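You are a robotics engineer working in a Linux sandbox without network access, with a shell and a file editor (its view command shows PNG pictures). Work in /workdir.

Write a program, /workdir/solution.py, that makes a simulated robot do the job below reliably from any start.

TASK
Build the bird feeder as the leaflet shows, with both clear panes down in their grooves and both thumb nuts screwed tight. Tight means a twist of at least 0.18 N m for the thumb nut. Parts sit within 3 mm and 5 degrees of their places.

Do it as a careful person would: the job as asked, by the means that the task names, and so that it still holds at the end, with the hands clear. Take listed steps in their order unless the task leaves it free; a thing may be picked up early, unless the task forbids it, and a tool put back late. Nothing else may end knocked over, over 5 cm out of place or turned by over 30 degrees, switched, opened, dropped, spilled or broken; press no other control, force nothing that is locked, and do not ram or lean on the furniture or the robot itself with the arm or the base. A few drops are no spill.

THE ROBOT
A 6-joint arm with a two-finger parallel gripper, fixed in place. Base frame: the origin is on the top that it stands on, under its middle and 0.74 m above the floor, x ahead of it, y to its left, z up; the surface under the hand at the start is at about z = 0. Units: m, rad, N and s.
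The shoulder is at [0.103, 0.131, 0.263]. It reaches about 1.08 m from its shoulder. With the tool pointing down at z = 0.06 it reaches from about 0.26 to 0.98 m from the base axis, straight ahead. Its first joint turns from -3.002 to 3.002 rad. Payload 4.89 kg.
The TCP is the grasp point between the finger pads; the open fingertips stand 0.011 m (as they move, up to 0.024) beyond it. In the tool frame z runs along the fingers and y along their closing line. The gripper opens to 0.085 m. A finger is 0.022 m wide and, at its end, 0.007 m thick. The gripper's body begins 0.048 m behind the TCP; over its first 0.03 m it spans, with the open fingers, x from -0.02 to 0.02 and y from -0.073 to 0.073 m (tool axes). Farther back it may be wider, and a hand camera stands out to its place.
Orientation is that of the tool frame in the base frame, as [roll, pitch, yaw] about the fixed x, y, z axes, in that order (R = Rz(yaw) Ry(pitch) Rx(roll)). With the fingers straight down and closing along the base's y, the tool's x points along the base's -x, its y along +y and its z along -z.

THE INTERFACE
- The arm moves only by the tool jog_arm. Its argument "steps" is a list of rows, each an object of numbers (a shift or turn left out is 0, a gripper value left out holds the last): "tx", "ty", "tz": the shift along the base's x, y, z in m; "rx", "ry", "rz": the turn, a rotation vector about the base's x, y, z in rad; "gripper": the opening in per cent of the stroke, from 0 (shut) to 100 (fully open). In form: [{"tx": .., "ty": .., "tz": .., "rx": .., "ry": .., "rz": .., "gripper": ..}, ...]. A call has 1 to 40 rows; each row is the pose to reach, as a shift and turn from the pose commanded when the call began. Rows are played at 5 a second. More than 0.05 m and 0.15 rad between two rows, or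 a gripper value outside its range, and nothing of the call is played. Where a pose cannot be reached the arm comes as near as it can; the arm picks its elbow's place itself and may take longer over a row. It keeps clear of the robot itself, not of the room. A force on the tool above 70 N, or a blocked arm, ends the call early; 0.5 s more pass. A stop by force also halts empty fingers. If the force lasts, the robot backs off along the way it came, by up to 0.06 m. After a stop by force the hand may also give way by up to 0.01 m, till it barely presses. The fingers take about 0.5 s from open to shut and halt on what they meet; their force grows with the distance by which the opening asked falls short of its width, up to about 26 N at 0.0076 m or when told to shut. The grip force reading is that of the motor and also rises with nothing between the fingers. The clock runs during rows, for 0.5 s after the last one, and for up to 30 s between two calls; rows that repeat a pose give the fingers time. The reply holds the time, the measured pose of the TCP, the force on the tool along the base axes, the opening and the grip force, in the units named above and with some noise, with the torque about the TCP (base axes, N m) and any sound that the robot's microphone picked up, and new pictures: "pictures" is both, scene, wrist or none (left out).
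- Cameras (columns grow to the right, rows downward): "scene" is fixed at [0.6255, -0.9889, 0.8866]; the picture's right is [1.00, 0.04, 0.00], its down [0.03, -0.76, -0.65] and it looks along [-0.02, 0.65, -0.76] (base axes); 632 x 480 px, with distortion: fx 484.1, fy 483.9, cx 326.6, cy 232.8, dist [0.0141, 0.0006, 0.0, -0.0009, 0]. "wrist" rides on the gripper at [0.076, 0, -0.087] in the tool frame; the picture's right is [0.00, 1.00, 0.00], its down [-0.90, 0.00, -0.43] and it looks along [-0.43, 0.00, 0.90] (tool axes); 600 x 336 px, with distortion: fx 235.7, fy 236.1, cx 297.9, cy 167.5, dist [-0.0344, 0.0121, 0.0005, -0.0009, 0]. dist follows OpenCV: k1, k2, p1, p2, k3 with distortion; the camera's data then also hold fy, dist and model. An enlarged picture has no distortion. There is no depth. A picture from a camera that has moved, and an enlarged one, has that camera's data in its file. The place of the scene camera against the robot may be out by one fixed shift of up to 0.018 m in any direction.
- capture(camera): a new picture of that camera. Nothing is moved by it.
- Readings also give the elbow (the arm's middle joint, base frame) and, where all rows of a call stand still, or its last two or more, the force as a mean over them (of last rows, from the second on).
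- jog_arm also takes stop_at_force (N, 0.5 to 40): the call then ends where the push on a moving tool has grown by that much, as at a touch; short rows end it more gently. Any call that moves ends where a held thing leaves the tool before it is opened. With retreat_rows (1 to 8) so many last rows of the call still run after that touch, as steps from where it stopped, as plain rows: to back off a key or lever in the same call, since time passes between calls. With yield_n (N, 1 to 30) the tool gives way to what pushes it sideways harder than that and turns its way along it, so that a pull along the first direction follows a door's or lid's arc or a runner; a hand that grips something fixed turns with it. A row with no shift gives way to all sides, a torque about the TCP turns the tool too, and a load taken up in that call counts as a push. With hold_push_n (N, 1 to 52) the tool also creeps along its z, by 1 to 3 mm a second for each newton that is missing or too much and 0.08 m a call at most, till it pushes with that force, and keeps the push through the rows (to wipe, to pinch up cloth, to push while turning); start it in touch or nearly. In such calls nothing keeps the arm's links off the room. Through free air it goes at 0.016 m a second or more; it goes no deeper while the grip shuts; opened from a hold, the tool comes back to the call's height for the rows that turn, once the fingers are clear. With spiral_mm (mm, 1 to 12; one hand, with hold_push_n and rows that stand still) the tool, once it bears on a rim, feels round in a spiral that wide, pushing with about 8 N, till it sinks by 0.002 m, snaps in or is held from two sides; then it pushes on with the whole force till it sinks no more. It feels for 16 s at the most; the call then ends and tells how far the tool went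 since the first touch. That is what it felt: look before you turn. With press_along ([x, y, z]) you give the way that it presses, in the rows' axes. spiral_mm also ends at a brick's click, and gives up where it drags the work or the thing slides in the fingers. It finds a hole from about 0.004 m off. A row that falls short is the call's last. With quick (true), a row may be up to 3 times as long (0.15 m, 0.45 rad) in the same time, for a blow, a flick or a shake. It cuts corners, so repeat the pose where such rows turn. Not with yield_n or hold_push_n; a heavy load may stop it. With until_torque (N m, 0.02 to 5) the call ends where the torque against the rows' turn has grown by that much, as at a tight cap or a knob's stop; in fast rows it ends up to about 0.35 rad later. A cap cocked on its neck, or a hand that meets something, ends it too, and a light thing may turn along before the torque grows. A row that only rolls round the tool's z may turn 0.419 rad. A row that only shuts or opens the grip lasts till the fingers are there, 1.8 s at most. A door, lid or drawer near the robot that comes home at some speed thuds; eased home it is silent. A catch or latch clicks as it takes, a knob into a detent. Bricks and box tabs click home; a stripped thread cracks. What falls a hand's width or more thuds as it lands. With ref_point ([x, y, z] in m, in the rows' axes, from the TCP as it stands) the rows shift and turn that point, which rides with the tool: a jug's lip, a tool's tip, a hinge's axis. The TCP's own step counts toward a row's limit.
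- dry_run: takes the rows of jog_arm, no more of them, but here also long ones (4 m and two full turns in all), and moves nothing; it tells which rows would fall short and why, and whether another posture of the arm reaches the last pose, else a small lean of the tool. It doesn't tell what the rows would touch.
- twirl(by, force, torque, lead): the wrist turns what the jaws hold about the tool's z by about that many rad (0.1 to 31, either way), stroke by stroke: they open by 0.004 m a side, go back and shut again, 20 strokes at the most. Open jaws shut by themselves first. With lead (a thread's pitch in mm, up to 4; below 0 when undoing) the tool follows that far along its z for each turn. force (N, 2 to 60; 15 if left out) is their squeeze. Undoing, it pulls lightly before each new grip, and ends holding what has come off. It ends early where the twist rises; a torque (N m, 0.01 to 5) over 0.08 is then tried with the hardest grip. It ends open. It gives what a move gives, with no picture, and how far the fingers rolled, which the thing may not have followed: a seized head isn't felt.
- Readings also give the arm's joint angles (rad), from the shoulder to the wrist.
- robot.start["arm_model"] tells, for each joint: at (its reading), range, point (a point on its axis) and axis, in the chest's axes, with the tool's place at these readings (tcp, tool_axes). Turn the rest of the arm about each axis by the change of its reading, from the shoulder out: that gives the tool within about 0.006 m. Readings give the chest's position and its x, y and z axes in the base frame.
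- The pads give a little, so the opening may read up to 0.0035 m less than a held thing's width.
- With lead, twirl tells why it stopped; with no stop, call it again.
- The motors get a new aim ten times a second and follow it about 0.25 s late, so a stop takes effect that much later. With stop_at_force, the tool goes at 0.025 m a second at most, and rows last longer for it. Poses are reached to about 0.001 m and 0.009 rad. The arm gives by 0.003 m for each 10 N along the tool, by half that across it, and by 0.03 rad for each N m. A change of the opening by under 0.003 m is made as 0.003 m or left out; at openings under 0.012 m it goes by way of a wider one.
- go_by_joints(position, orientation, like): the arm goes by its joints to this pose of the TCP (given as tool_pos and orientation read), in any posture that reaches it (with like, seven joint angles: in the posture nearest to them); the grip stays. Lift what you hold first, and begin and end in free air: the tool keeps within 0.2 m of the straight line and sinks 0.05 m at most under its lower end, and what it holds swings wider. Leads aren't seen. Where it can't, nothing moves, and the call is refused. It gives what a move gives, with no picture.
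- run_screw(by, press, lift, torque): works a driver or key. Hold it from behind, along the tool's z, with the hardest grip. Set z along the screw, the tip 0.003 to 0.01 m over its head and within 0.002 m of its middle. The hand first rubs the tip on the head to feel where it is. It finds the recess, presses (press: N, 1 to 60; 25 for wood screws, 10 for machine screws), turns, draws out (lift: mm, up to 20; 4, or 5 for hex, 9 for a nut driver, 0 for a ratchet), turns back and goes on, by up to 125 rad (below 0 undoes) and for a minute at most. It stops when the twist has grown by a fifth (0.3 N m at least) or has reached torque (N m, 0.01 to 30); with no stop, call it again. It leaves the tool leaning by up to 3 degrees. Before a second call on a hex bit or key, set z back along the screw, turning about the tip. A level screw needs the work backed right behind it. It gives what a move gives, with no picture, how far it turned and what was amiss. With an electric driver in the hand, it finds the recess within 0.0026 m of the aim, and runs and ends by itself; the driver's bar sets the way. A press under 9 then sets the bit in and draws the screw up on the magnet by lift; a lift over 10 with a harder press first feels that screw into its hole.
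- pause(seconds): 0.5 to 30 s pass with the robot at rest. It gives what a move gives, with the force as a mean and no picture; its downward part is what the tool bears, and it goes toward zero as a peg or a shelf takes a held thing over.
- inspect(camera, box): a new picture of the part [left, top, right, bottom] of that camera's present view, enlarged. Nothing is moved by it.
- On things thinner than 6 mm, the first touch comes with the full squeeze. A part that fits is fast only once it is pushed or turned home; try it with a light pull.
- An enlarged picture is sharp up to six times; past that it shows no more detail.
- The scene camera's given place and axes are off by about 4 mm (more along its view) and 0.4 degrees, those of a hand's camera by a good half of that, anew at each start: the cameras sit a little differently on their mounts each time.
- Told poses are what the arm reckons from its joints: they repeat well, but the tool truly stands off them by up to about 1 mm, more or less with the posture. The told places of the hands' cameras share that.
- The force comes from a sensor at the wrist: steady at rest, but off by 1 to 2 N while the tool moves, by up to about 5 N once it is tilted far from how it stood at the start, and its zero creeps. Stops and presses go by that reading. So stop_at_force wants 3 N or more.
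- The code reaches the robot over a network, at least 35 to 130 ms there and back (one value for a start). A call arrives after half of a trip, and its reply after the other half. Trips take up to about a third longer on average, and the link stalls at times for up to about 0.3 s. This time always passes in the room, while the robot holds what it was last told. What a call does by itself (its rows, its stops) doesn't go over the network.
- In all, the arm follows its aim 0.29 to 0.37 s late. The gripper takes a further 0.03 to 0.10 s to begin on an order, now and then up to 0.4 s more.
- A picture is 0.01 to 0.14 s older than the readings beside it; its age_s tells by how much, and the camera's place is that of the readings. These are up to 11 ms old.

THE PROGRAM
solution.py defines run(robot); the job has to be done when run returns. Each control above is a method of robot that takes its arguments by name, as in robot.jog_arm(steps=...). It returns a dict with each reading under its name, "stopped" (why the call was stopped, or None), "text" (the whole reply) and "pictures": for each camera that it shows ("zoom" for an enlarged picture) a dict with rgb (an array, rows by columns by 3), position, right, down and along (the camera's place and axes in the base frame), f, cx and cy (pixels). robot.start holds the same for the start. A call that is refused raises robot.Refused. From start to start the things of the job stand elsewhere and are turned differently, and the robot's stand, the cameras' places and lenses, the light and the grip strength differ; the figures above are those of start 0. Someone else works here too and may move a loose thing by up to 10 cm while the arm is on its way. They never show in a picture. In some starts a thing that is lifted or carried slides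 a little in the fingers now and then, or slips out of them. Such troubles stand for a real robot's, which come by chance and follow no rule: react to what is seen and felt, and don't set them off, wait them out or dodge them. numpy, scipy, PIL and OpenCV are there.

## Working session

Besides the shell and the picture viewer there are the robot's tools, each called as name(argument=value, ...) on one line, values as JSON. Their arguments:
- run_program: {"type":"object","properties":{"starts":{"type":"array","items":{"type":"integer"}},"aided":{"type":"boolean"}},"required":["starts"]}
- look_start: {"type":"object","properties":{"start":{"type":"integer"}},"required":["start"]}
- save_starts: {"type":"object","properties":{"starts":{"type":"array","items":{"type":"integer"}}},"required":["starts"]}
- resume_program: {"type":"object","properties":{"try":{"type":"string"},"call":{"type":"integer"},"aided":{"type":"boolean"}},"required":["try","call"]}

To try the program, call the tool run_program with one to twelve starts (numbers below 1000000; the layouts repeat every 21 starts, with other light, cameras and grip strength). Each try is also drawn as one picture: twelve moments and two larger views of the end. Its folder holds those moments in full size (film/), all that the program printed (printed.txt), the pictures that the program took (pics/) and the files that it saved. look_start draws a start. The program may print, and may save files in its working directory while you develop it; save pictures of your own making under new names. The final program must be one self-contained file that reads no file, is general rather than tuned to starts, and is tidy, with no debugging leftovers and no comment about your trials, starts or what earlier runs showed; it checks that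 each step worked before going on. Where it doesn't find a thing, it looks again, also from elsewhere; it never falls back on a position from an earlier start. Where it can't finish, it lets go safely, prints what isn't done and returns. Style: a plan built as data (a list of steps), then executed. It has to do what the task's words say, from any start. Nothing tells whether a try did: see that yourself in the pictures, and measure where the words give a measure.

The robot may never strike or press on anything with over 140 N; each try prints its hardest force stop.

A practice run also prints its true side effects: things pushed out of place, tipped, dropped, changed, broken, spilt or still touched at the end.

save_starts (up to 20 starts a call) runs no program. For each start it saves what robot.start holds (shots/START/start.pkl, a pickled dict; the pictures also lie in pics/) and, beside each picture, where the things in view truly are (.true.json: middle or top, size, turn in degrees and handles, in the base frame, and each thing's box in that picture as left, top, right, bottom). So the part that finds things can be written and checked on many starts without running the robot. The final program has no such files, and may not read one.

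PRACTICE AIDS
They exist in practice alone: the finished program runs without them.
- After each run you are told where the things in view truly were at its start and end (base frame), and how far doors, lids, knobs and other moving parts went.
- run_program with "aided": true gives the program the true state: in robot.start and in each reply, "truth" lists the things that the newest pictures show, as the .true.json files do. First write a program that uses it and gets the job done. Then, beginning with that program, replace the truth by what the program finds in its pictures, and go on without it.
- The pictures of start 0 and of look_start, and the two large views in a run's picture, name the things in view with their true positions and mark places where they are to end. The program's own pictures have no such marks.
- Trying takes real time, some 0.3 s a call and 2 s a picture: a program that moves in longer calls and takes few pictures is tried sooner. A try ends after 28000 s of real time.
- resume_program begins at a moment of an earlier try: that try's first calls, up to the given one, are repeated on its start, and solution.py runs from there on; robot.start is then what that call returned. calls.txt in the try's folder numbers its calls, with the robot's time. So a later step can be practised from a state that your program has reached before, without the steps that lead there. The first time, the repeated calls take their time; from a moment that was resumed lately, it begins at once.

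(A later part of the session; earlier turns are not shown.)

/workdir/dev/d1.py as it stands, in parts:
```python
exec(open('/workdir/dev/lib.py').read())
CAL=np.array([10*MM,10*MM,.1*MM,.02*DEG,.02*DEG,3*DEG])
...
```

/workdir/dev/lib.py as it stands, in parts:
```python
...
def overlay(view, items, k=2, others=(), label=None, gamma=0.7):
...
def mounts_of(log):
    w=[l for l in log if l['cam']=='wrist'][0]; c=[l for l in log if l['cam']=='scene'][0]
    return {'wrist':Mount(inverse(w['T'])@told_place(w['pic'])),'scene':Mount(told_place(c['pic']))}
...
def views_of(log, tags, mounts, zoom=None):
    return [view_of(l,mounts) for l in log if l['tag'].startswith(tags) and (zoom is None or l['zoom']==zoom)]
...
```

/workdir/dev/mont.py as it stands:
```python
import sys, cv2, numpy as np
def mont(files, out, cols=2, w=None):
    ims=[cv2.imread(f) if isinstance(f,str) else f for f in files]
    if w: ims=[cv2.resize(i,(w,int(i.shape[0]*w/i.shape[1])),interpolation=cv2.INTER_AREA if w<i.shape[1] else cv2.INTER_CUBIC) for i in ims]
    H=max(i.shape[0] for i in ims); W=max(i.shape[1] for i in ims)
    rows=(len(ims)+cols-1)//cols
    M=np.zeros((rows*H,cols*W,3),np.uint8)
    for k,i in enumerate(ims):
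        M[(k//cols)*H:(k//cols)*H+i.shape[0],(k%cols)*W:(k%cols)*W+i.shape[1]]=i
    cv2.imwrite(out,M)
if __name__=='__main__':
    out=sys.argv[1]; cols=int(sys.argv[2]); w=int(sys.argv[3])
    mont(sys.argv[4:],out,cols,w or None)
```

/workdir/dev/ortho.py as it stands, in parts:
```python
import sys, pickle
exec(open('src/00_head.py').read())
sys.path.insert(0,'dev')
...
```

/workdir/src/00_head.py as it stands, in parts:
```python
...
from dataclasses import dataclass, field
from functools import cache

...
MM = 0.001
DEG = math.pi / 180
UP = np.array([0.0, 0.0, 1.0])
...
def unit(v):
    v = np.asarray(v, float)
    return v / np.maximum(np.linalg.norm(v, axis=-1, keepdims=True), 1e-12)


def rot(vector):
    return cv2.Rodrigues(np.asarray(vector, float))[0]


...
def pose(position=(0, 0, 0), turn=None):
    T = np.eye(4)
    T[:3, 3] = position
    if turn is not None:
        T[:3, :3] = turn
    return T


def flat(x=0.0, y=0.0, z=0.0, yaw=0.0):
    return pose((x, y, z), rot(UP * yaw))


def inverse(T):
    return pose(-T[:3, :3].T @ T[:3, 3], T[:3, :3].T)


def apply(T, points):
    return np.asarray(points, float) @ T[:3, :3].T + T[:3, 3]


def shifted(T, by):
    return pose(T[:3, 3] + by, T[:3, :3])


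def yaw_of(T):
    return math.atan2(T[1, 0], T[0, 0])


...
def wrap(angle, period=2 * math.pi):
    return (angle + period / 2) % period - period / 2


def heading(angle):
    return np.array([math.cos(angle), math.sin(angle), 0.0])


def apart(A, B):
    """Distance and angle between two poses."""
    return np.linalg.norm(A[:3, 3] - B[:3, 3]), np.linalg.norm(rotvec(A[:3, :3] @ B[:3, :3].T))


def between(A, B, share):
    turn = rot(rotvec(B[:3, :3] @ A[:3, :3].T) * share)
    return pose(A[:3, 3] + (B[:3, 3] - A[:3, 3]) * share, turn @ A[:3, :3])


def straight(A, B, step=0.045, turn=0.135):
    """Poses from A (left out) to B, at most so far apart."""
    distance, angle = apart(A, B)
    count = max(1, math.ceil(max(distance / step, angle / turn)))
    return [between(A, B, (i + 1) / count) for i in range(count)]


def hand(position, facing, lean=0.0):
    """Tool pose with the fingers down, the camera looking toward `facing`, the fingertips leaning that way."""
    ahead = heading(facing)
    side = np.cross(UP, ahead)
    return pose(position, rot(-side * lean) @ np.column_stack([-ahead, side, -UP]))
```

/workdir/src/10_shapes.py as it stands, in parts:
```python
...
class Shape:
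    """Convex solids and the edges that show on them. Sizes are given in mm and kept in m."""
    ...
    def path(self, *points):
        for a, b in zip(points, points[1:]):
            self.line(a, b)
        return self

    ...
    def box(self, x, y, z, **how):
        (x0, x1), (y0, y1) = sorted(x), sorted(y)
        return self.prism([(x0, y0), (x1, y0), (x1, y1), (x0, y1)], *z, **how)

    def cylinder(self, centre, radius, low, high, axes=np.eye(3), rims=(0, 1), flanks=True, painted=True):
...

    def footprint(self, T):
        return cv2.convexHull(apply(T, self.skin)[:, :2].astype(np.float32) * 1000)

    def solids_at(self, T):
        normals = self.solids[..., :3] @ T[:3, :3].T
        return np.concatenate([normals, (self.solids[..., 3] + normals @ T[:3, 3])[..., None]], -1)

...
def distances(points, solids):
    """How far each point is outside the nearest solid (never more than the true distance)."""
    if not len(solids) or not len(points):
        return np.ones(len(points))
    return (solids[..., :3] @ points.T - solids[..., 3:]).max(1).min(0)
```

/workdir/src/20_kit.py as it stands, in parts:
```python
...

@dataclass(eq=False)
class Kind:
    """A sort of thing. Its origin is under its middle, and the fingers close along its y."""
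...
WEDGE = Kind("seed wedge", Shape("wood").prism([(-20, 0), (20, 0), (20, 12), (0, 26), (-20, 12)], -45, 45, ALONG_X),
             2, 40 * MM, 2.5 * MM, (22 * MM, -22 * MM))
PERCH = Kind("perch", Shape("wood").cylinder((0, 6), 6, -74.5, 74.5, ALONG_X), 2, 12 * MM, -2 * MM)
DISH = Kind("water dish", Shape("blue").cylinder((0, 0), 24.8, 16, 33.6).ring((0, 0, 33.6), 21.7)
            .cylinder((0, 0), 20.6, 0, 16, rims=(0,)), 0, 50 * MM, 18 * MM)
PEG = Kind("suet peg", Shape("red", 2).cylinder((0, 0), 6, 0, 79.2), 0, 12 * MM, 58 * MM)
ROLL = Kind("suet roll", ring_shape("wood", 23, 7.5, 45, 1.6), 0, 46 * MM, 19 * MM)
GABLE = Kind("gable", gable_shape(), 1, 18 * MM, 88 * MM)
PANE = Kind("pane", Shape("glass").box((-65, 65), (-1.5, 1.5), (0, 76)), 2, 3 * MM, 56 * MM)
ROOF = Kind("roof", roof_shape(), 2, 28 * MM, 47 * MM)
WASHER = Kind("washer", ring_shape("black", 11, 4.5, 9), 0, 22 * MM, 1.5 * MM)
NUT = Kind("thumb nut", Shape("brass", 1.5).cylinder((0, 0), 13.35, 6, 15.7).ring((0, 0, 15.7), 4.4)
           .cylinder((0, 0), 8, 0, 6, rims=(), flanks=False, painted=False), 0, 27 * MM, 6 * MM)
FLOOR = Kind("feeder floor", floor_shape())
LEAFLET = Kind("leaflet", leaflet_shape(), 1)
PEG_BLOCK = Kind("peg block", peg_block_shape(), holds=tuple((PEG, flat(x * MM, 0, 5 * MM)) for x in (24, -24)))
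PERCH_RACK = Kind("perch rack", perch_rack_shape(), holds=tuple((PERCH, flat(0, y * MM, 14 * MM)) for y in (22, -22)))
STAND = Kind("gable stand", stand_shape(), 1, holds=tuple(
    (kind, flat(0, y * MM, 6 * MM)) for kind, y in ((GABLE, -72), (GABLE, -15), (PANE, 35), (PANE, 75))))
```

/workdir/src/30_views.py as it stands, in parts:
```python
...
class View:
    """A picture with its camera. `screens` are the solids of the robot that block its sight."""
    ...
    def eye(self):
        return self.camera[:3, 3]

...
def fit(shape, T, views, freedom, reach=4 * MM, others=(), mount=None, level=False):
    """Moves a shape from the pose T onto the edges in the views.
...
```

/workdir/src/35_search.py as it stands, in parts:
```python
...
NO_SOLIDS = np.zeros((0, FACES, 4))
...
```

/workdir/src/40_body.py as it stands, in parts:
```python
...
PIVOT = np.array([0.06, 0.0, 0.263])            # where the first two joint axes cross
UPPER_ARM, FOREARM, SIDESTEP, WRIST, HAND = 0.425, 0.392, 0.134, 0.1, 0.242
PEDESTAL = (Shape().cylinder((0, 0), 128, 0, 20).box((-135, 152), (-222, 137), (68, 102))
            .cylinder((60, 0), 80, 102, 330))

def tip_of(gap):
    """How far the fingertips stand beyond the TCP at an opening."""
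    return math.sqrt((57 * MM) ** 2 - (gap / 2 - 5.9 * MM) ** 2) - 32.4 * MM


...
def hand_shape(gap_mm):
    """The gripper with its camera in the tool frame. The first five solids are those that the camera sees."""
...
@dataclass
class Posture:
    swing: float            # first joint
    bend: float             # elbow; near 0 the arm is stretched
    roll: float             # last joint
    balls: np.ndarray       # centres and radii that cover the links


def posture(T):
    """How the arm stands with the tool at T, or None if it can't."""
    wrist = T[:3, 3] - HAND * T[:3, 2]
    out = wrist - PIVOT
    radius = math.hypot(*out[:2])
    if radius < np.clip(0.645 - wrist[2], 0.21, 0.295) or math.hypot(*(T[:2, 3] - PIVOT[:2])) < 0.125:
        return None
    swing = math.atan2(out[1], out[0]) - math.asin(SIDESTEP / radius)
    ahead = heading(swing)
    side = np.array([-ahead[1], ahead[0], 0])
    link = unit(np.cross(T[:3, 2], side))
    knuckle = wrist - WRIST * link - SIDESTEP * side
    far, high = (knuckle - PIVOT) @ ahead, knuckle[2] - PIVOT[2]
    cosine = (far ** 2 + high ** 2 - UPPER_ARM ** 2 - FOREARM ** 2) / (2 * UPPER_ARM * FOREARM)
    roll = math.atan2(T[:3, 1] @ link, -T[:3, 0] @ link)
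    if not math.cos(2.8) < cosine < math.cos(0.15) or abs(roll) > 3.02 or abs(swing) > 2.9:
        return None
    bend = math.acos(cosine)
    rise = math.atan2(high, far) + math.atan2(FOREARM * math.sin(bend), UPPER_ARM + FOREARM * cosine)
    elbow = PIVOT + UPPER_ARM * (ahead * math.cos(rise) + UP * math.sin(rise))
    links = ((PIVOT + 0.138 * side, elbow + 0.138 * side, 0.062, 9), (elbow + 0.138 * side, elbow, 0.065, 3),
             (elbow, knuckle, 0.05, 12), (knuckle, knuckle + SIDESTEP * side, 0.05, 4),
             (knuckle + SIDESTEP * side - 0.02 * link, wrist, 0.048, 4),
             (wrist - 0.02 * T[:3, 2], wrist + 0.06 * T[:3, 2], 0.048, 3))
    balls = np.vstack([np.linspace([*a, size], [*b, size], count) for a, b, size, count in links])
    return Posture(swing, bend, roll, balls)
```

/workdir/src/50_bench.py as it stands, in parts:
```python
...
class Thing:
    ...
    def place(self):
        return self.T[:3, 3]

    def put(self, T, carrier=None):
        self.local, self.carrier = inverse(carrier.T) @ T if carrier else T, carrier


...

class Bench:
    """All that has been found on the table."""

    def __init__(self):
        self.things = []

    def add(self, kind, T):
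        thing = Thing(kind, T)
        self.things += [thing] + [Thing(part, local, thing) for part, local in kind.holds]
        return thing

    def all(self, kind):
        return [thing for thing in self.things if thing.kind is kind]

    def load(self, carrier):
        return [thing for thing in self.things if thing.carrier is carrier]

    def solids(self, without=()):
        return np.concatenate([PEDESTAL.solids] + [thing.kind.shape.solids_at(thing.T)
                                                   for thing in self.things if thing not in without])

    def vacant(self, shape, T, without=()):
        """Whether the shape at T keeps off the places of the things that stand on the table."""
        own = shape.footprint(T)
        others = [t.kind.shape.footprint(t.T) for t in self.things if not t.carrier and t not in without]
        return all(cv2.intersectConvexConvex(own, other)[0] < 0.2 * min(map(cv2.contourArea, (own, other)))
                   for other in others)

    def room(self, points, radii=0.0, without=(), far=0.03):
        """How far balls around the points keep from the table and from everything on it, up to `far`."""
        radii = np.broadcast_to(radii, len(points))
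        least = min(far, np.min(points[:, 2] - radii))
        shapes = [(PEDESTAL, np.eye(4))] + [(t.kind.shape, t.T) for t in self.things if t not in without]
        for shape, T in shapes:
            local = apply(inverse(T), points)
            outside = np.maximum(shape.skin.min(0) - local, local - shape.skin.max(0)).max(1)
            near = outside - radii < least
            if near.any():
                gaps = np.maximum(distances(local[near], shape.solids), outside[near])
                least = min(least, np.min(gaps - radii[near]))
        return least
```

```bash
cd /workdir; python3 - <<'E'
p='src/40_body.py'; s=open(p).read()
a=s.index('@dataclass\nclass Posture')
s=s[:a]+'''class Posture:
    """How the arm stands with the tool at T. It is false where the arm can't stand so."""

    def __init__(self, T):
        self.T, self.wrist = T, T[:3, 3] - HAND * T[:3, 2]
        radius = max(math.hypot(*(self.wrist - PIVOT)[:2]), SIDESTEP)
        self.swing = math.atan2(*(self.wrist - PIVOT)[1::-1]) - math.asin(SIDESTEP / radius)
        self.ahead, self.side = heading(self.swing), heading(self.swing + math.pi / 2)
        self.link = unit(np.cross(T[:3, 2], self.side))
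        self.knuckle = self.wrist - WRIST * self.link - SIDESTEP * self.side
        cosine = (np.sum((self.knuckle - PIVOT) ** 2) - UPPER_ARM ** 2 - FOREARM ** 2) / (2 * UPPER_ARM * FOREARM)
        self.bend = math.acos(np.clip(cosine, -1, 1))
        self.roll = math.atan2(T[:3, 1] @ self.link, -T[:3, 0] @ self.link)
        self.spare = min(radius - np.clip(0.645 - self.wrist[2], 0.21, 0.295),
                         math.hypot(*(T[:3, 3] - PIVOT)[:2]) - 0.125)

    def __bool__(self):
        return bool(self.spare > 0 and 0.15 < self.bend < 2.8 and abs(self.roll) < 3.02 and abs(self.swing) < 2.9)

    def strain(self):
        """Grows toward the ends of the arm's range."""
        return 12 * max(0.5 - self.bend, 0) + 4 * max(abs(self.roll) - 2.7, 0) + 60 * max(0.02 - self.spare, 0)

    def balls(self):
        """Centres and radii that cover the links."""
        out, down = self.knuckle - PIVOT, self.T[:3, 2]
        rise = math.atan2(out[2], out @ self.ahead)
        rise += math.atan2(FOREARM * math.sin(self.bend), UPPER_ARM + FOREARM * math.cos(self.bend))
        elbow = PIVOT + UPPER_ARM * (self.ahead * math.cos(rise) + UP * math.sin(rise))
        aside = SIDESTEP * self.side
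        links = ((PIVOT + aside, elbow + aside, 0.062, 9), (elbow + aside, elbow, 0.065, 3),
                 (elbow, self.knuckle, 0.05, 12), (self.knuckle, self.knuckle + aside, 0.05, 4),
                 (self.knuckle + aside - 0.02 * self.link, self.wrist, 0.048, 4),
                 (self.wrist - 0.02 * down, self.wrist + 0.06 * down, 0.048, 3))
        balls = np.vstack([np.linspace([*a, size], [*b, size], count) for a, b, size, count in links])
        return balls[:, :3], balls[:, 3]
'''
s=s.replace('''PEDESTAL = (Shape().cylinder((0, 0), 128, 0, 20).box((-135, 152), (-222, 137), (68, 102))
            .cylinder((60, 0), 80, 102, 330))''','''PEDESTAL = Kind("robot's stand", Shape().cylinder((0, 0), 128, 0, 20).box((-135, 152), (-222, 137), (68, 102))
                .cylinder((60, 0), 80, 102, 330))''')
open(p,'w').write(s)

p='src/50_bench.py'; s=open(p).read()
a=s.index('class Bench')
s=s[:a]+'''class Bench:
    """All that has been found on the table."""

    def __init__(self):
        self.pedestal = Thing(PEDESTAL, np.eye(4))
        self.things = [self.pedestal]

    def add(self, kind, T):
        thing = Thing(kind, T)
        self.things += [thing] + [Thing(part, local, thing) for part, local in kind.holds]
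        return thing

    def all(self, kind):
        return [thing for thing in self.things if thing.kind is kind]

    def load(self, carrier):
        return [thing for thing in self.things if thing.carrier is carrier]

    def solids(self, without=()):
        return np.concatenate([thing.kind.shape.solids_at(thing.T) for thing in self.things if thing not in without])

    def vacant(self, shape, T, without=()):
        """Whether the shape at T keeps off the places of the things that stand on the table."""
        own = shape.footprint(T)
        others = [t.kind.shape.footprint(t.T) for t in self.things[1:] if not t.carrier and t not in without]
        return all(cv2.intersectConvexConvex(own, other)[0] < 0.2 * min(map(cv2.contourArea, (own, other)))
                   for other in others)

    def room(self, points, radii=0.0, without=(), far=0.03):
        """How far balls around the points keep from everything on the table, up to `far`."""
        radii = np.broadcast_to(radii, len(points))
        for thing in self.things:
            if thing not in without:
                shape, local = thing.kind.shape, apply(inverse(thing.T), points)
                outside = np.maximum(shape.bounds[0] - local, local - shape.bounds[1]).max(1)
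                near = outside - radii < far
                if near.any():
                    gaps = np.maximum(distances(local[near], shape.solids), outside[near])
                    far = min(far, np.min(gaps - radii[near]))
        return far

    def hand_room(self, T, gap, without=()):
        """The room around hand and arm; the fingertips may come closer to what lies under them."""
        stance = Posture(T)
        if not stance:
            return -1.0
        skin = hand_shape(round(gap / MM)).skin
        points = apply(T, skin) + np.outer(skin[:, 2] > 5 * MM, UP) * 5 * MM
        centres, radii = stance.balls()
        return min(points[:, 2].min(), np.min(centres[:, 2] - radii), self.room(points, 0.0, without),
                   self.room(centres, radii, (self.pedestal, *without)))
'''
open(p,'w').write(s)
p='src/10_shapes.py'; s=open(p).read()
s=s.replace('''    def footprint(self, T):''','''    @cached_property
    def bounds(self):
        return self.skin.min(0), self.skin.max(0)

    def footprint(self, T):''')
open(p,'w').write(s)
p='src/00_head.py'; s=open(p).read()
s=s.replace("from functools import cache","from functools import cache, cached_property")
open(p,'w').write(s)
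E
cat > src/55_plan.py <<'E'


# ---------------------------------------------------------------- the leaflet's steps

@dataclass
class Step:
    """A part and its place on the feeder floor, in mm and degrees."""
    kind: Kind
    place: tuple            # x, y, z and turn
    entry: float            # height of the part where it first meets what guides it
    rolls: tuple = (0,)     # how it may be rolled about its length while it is set down

    @property
    def seat(self):
        return flat(*np.multiply(self.place[:3], MM), self.place[3] * DEG)

    @property
    def travel(self):
        return (self.entry - self.place[2]) * MM


def pair(kind, x, y, z, turn, entry):
    return [Step(kind, (x, y, z, turn), entry), Step(kind, (-x, -y, z, turn + 180), entry)]


PLAN = [Step(WEDGE, (0, 0, 18, 0), 24, rolls=(7, -7)),      # upright, the hand's camera would meet a rod
        *pair(PERCH, 0, 85, 31, 0, 42),
        *pair(DISH, 127.8, -45, 8, 0, 18),
        *pair(PEG, 128, 45, 5, 0, 18),
        *pair(ROLL, 128, 45, 18, 0, 85),
        *pair(GABLE, 70, 0, 18, 90, 169),
        *pair(PANE, 0, 36, 33, 0, 115),
        Step(ROOF, (0, 0, 89.7, 0), 131),
        *pair(WASHER, 70, 0, 147.7, 0, 169),
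        *pair(NUT, 70, 0, 156.7, 0, 169)]
E
cat > src/60_routes.py <<'E'


# ---------------------------------------------------------------- ways and grips

LEANS = np.array([0, 10, -10, 20, -20, 30, -30, 38, -38, 46, -46]) * DEG
HOVER = 12 * MM


def within_reach(T):
    """T, drawn in or pushed out just so far that the arm can stand there."""
    out = unit((T[:3, 3] - PIVOT) * [1, 1, 0])
    out *= 1 if Posture(T).spare <= 0 else -1
    return next((U for U in (shifted(T, out * far) for far in np.arange(0, 0.25, 0.01)) if Posture(U)), T)


def sweep(A, B, height):
    """Level poses round the robot from over A to over B, with the last joint turning the way that is open to it."""
    ends, leans = [], []
    for T in (A, B):
        stance, out = Posture(T), T[:3, 3] - PIVOT
        about = stance.swing - stance.roll
        facing = about + wrap(math.atan2(-T[0, 1], T[1, 1]) - about)
        ends.append(np.array([math.atan2(out[1], out[0]), math.hypot(*out[:2]), facing]))
        leans.append(pose(turn=rot(-UP * facing) @ T[:3, :3]))
    strides = 0.035 / max(ends[0][1], ends[1][1]), 0.035, 0.13
    count = int(max(*abs(ends[1] - ends[0]) / strides, apart(*leans)[1] / 0.1)) + 1
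    for share in np.linspace(0, 1, count + 1):
        angle, radius, facing = ends[0] + (ends[1] - ends[0]) * share
        yield within_reach(flat(*(PIVOT + heading(angle) * radius)[:2], height, facing) @ between(*leans, share))


def route(bench, A, B, gap, held=None, inhand=None, lowest=0.0):
    """Up from A, across as low as is clear, and down to B; None if there is no such way."""
    without = (held,) if held else ()
    load = apply(inhand, held.kind.shape.skin) if held else None

    def clear(start, poses, margin):
        roll = Posture(start).roll
        for T in poses:
            roll, before = Posture(T).roll, roll
            if abs(roll - before) > 1 or bench.hand_room(T, gap, without) < margin:
                return False
            if held and bench.room(apply(T, load), 0.0, without) < margin:
                return False
        return True

    for height in np.arange(max(min(A[2, 3], B[2, 3]), lowest), 0.46, 0.02):
        level = list(sweep(A, B, height))
        level = [level[0]] + [T for U, V in zip(level, level[1:]) for T in straight(U, V, 0.04)]
        up, down = straight(A, level[0], 0.03), straight(level[-1], B, 0.03)
        if clear(level[0], level, 18 * MM) and clear(A, up, 1 * MM) and clear(level[-1], down, 1 * MM):
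            return [level[0], *level, level[-1], B]
    return None


def grip_pose(kind, lean, offset):
    """The tool in the frame of a part that it holds with that lean, so far behind the part's middle."""
    corner = 7 * MM * np.clip(lean / (20 * DEG), -1, 1)
    H = hand((-offset, 0, kind.tips + (11 * MM - abs(corner)) * abs(math.sin(lean))), 0, lean)
    return shifted(H, -H[:3, :3] @ (corner, 0, tip_of(kind.width)))


def likenesses(kind):
    """The turns about its upright that leave a part looking the same."""
    return [flat(yaw=yaw) for yaw in np.linspace(0, 2 * math.pi, kind.turns or 24, endpoint=False)]


@dataclass
class Transfer:
    """How a part is taken and set down."""
    turn: np.ndarray        # turns the part's frame into the one that the grip is laid out in
    inhand: np.ndarray      # that frame in the tool's
    opening: float
    way: np.ndarray         # the direction from which the hand comes, and in which the part is lifted
    seat: np.ndarray        # where that frame is set down, on its carrier
    release: float          # the opening at letting go
    cost: float

    def take(self, part):
        return part.T @ self.turn @ inverse(self.inhand)


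def stances(bench, kind, poses, without, ways):
    """For tool poses at a part: the cost, the index, the opening and the way in of each that has room."""
    found = []
    for index, T in enumerate(poses):
        options = []
        for play in (16 * MM, 9 * MM) if Posture(T) else ():
            gap = kind.width + play
            for slant, way in enumerate(ways(T)):
                room = bench.hand_room(T, gap, without)
                for back in (0.03, 0.06):
                    room = room > 0 and min(room, bench.hand_room(shifted(T, way * back), gap, without))
                if room > 2 * MM:
                    options.append((0.8 * max(6 - room / MM, 0) + (play < 10 * MM) + slant, index, gap, way))
                    break
            if options and options[0][0] < 1:
                break
        if options:
            cost, *rest = min(options, key=lambda option: option[0])
            found.append((cost + Posture(T).strain(), *rest))
    return found


def transfers(bench, part, carrier, seats, leans=LEANS):
    """Ways to bring a part to one of the seats on the carrier, the easiest first."""
    kind, found = part.kind, []
    turns = [flat(yaw=k * math.pi) for k in (0, 1)] if kind.turns else likenesses(kind)
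    rim = [T for T in turns if abs((part.T @ T)[2, 1]) < 0.3]
    for lean in leans:
        effort = abs(lean) / (10 * DEG)
        if found and effort > min(transfer.cost for transfer in found) + 1:
            break
        for offset in kind.offsets:
            grip = grip_pose(kind, lean, offset)
            takes = [part.T @ turn @ grip for turn in rim]
            picks = stances(bench, kind, takes, (), lambda T: [UP] + [-T[:3, 2]] * (not part.carrier))
            ends = [seat @ turn for seat in seats for turn in turns] if picks else []
            puts = [(carrier.T if carrier else np.eye(4)) @ end @ grip for end in ends]
            for put_cost, j, release, _ in stances(bench, kind, puts, (part,), lambda T: [UP]):
                for take_cost, i, opening, way in picks:
                    if kind.turns != 1 or np.allclose(rim[i], turns[j % 2]):
                        twist = abs(Posture(takes[i]).roll - Posture(puts[j]).roll)
                        cost = effort + take_cost + put_cost + 0.2 * twist
                        found.append(Transfer(rim[i], inverse(grip), opening, way, ends[j], release, cost))
    return sorted(found, key=lambda transfer: transfer.cost)
E
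sed -i 's/2, 40 \* MM, 2.5 \* MM, (22 \* MM, -22 \* MM))/2, 40 * MM, 3.5 * MM, (22 * MM,))/' src/20_kit.py
cat >> dev/lib.py <<'E'
def load_world(s):
    W=pickle.load(open(f'/workdir/dev/world{s}.pkl','rb')); B=Bench()
    K={k.name:k for k in (FLOOR,LEAFLET,ROOF,STAND,PEG_BLOCK,PERCH_RACK,DISH,ROLL,WEDGE,NUT,WASHER)}
    for n,T in W['things']:
        if n in K: B.add(K[n],T)
    return B
E
cat > dev/p1.py <<'E'
exec(open('/workdir/dev/lib.py').read())
for s in map(int,sys.argv[1:]):
    B=load_world(s); F=B.all(FLOOR)[0]; out=[]; t0=time.time()
    for st in PLAN:
        parts=[p for p in B.all(st.kind) if p.carrier is not F]
        seats=[st.seat@pose((0,0,0.004))@pose(turn=rot((r*DEG,0,0)))@pose((0,0,-0.004+0.02*abs(math.sin(r*DEG)))) for r in st.rolls]
        best=None
        for p in parts:
            tr=transfers(B,p,F,seats)
            if tr and (best is None or tr[0].cost<best[1].cost): best=(p,tr[0])
        if not best: out.append('%s NONE r=%s'%(st.kind.name[-5:],[round(math.hypot(*(p.place-PIVOT)[:2]),3) for p in parts])); parts[0].put(F.T@st.seat,F); continue
        p,t=best; take=t.take(p); lean=math.asin(take[2,0])
        A=shifted(take,t.way*0.05); Bp=shifted(F.T@t.seat@inverse(t.inhand),UP*(st.travel+HOVER))
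        r=route(B,A,Bp,st.kind.width,p,t.inhand)
        out.append('%s %.1f L%d%s h%s'%(st.kind.name[-5:],t.cost,round(-lean/DEG),'' if t.way[2]==1 else 's','%.2f'%r[0][2,3] if r else 'NOROUTE'))
        p.put(F.T@st.seat,F)
    print(s,'; '.join(out),'%.0fs'%(time.time()-t0))
E
python3 dev/p1.py 0 1 3 4 5 > /tmp/o1 2>&1 & python3 dev/p1.py 6 8 10 12 > /tmp/o2 2>&1; wait; cat /tmp/o1 /tmp/o2
```

```text
0 wedge 0.1 L0 h0.22; perch 0.1 L0 h0.22; perch 0.1 L0 h0.10;  dish 0.1 L0 h0.17;  dish 1.1 L-10 h0.17; t peg 0.0 L0 h0.13; t peg 0.0 L0 h0.27;  roll 0.0 L0 h0.15;  roll 0.0 L0 h0.23; gable 0.3 L0 h0.31; gable 0.3 L0 h0.31; pane 0.6 L0 h0.24; pane 1.1 L-10 h0.28; roof 1.1 L10 h0.26; asher 0.0 L0 h0.22; asher 0.0 L0 h0.22; b nut 0.0 L0 h0.22; b nut 1.0 L10 h0.24 39s
1 wedge 0.0 L0 h0.18; perch 0.1 L0 h0.22; perch 0.1 L0 h0.10;  dish 1.0 L10 h0.17;  dish 2.3 L-20 h0.19; t peg 0.0 L0 h0.13; t peg 0.0 L0 h0.17;  roll 0.0 L0 h0.17;  roll 2.3 L20 h0.23; gable 0.2 L0 h0.31; gable 0.4 L0 h0.31; pane 1.0 L-10 h0.28; pane 1.9 L-10 h0.22; roof 0.0 L0 h0.24; asher 0.0 L0 h0.22; asher 0.7 L0 h0.22; b nut 0.0 L0 h0.22; b nut 0.0 L0 h0.24 40s
3 wedge 0.1 L0 h0.22; perch 0.1 L0 h0.22; perch 0.1 L0 h0.10;  dish 1.0 L-10 h0.17;  dish 3.0 L30 h0.19; t peg 0.0 L0 h0.17; t peg 0.0 L0 h0.17;  roll 1.6 L10 h0.15;  roll 4.4 L38 h0.21; gable 0.2 L0 h0.31; gable 0.4 L0 h0.31; pane 0.6 L0 h0.28; pane 1.0 L-10 h0.24; roof 0.9 L0 h0.26; asher 0.0 L0 h0.22; asher 1.0 L10 h0.22; b nut 0.0 L0 h0.22; b nut 0.0 L0 h0.22 42s
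4 wedge 0.7 L0 h0.22; perch 0.1 L0 h0.22; perch 0.0 L0 h0.10;  dish 0.0 L0 h0.17;  dish 3.4 L30 h0.19; t peg 0.0 L0 h0.15; t peg 0.0 L0 h0.15;  roll 0.0 L0 h0.15;  roll 1.0 L10 h0.23; gable 0.2 L0 h0.31; gable 0.6 L0 h0.31; pane 1.5 L-10 h0.28; pane 2.0 L-20 h0.24; roof 2.0 L20 h0.26; asher 0.0 L0 h0.22; asher 0.0 L0 h0.22; b nut 0.0 L0 h0.22; b nut 0.0 L0 h0.24 40s
5 wedge 0.7 L0 h0.22; perch 0.1 L0 h0.22; perch 0.0 L0 h0.10;  dish 0.0 L0 h0.11;  dish 1.0 L-10 h0.17; t peg 0.0 L0 h0.15; t peg 0.0 L0 h0.15;  roll 0.0 L0 h0.15;  roll 3.0 L30 h0.21; gable 0.2 L0 h0.31; gable 0.4 L0 h0.31; pane 0.4 L0 h0.24; pane 1.0 L-10 h0.24; roof 0.1 L0 h0.24; asher 0.0 L0 h0.22; asher 2.0 L20 h0.22; b nut 0.0 L0 h0.22; b nut 1.0 L10 h0.24 38s
6 wedge 0.0 L0 h0.22; perch 0.0 L0 h0.22; perch 0.1 L0 h0.10;  dish 0.0 L0 h0.11;  dish 2.7 L-20 h0.15; t peg 0.0 L0 h0.19; t peg 0.0 L0 h0.15;  roll 0.0 L0 h0.15;  roll 4.5 L38 h0.15; gable 0.2 L0 h0.31; gable 0.4 L0 h0.31; pane 1.0 L-10 h0.22; pane 1.2 L-10 h0.28; roof 3.0 L20 h0.24; asher 0.0 L0 h0.22; asher 0.0 L0 h0.22; b nut 0.0 L0 h0.22; b nut 0.0 L0 h0.22 37s
8 wedge 0.5 L0 h0.22; perch 0.1 L0 h0.22; perch 0.0 L0 h0.10;  dish 0.0 L0 h0.11;  dish 0.8 L0 h0.11; t peg 0.0 L0 h0.19; t peg 0.0 L0 h0.17;  roll 0.0 L0 h0.15;  roll 3.5 L30 h0.23; gable 0.2 L0 h0.31; gable 0.6 L0 h0.31; pane 2.0 L-20 h0.28; pane 2.2 L-20 h0.24; roof 0.0 L0 h0.24; asher 0.0 L0 h0.22; asher 0.0 L0 h0.22; b nut 0.0 L0 h0.22; b nut 0.0 L0 h0.22 38s
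10 wedge 0.1 L0 h0.22; perch 0.1 L0 h0.22; perch 0.0 L0 h0.10;  dish 1.0 L-10 h0.23;  dish 3.2 L-30 h0.19; t peg 0.0 L0 h0.15; t peg 0.0 L0 h0.15;  roll 0.0 L0 h0.15;  roll 0.0 L0 h0.21; gable 0.3 L0 h0.31; gable 0.3 L0 h0.31; pane 1.1 L-10 h0.28; pane 1.1 L-10 h0.22; roof 0.0 L0 h0.26; asher 1.0 L10 h0.22; asher 3.0 L30 h0.22; b nut 0.0 L0 h0.22; b nut 3.0 L30 h0.24 43s
12 wedge 0.2 L0 h0.22; perch 0.1 L0 h0.22; perch 0.1 L0 h0.10;  dish 0.0 L0 h0.11;  dish 5.8 L-46s h0.19; t peg 0.0 L0 h0.15; t peg 0.0 L0 h0.17;  roll 0.0 L0 h0.15;  roll 4.2 L38 h0.23; gable 0.3 L0 h0.31; gable 0.3 L0 h0.31; pane 1.1 L-10 h0.28; pane 1.1 L-10 h0.22; roof 5.7 L-30 h0.26; asher 0.0 L0 h0.22; asher 0.0 L0 h0.22; b nut 0.0 L0 h0.22; b nut 2.0 L20 h0.24 39s
```

```bash
cd /workdir; cat > dev/c2.py <<'E'
exec(open('/workdir/dev/lib.py').read())
CAL=np.array([10*MM,10*MM,.1*MM,.02*DEG,.02*DEG,3*DEG])
def pads(half=42.5,tip=11.3,w=11,length=37.5):
    s=Shape(spacing=1.5)
    for k in (1,-1): s.path((w,k*half,tip-length),(w,k*half,tip),(-w,k*half,tip),(-w,k*half,tip-length+8))
    return s
ims=[]
for s in (0,2,5,6,8,12,1,4):
    D=pickle.load(open(f'runs/010_start{s}/log.pkl','rb')); log=D['log']
    F=[T for n,T in pickle.load(open(f'dev/world{s}.pkl','rb'))['things'] if n=='feeder floor'][0]
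    out=[]
    for tags in ('survey','near',('near','survey')):
        m=mounts_of(log); V=views_of(log,tags,m)
        f=fit(FLOOR.shape,F,V,CAL,6*MM,mount=m['wrist']); f=fit(FLOOR.shape,f.T,V,CAL,2*MM,mount=m['wrist'])
        L=[l for l in log if l['tag'].startswith('survey') and not l['zoom']]
        W=[View(l['pic'],m['wrist'],np.eye(4),NO_SOLIDS) for l in L]
        g=fit(pads(),np.eye(4),W,np.array([3*MM,3*MM,3*MM,1e-5,1e-5,.5*DEG]),2.5*MM)
        out.append('%s %.2f %.2f'%(g.T[:3,3]*1000,yaw_of(g.T)/DEG,g.match))
    print(s,' | '.join(out))
    ims.append(overlay(W[1],[(pads(),g.T)],4,label=str(s),gamma=.5)[780:1240,620:1780])
mont(ims[:4],'pics/m1.png',2,900)
E
python3 dev/c2.py
```

```text
0 [ 2.3   0.1  -0.96] -0.07 0.79 | [ 2.25  0.18 -1.14] 0.13 0.78 | [ 2.19  0.04 -1.09] -0.04 0.79
2 [ 2.32  0.07 -1.41] 0.23 0.93 | [ 1.6   0.05 -1.36] 0.26 0.94 | [ 1.84  0.07 -1.35] 0.20 0.94
5 [ 2.25 -0.1  -1.93] 0.21 0.90 | [ 2.08  0.05 -1.91] 0.33 0.91 | [ 2.06  0.09 -1.96] 0.14 0.91
6 [ 2.02  0.03 -1.56] -0.06 0.95 | [ 1.81  0.13 -1.95] 0.17 0.95 | [ 2.01  0.07 -1.72] -0.01 0.95
8 [ 1.92  0.02 -1.58] 0.02 0.91 | [ 1.89 -0.02 -1.67] 0.23 0.89 | [ 2.1   0.09 -1.58] 0.02 0.91
12 [ 0.61 -0.04 -0.86] -0.06 0.91 | [ 0.23 -0.16 -0.94] -0.14 0.91 | [ 0.27 -0.1  -0.96] -0.06 0.91
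1 [ 0.35 -0.14 -1.33] 0.07 0.89 | [ 0.1  -0.08 -1.38] -0.04 0.90 | [ 0.09 -0.11 -1.39] 0.06 0.90
4 [ 2.06  0.1  -2.08] -0.13 0.94 | [ 1.86  0.22 -2.15] 0.03 0.94 | [ 1.8  -0.05 -2.16] -0.11 0.94
```

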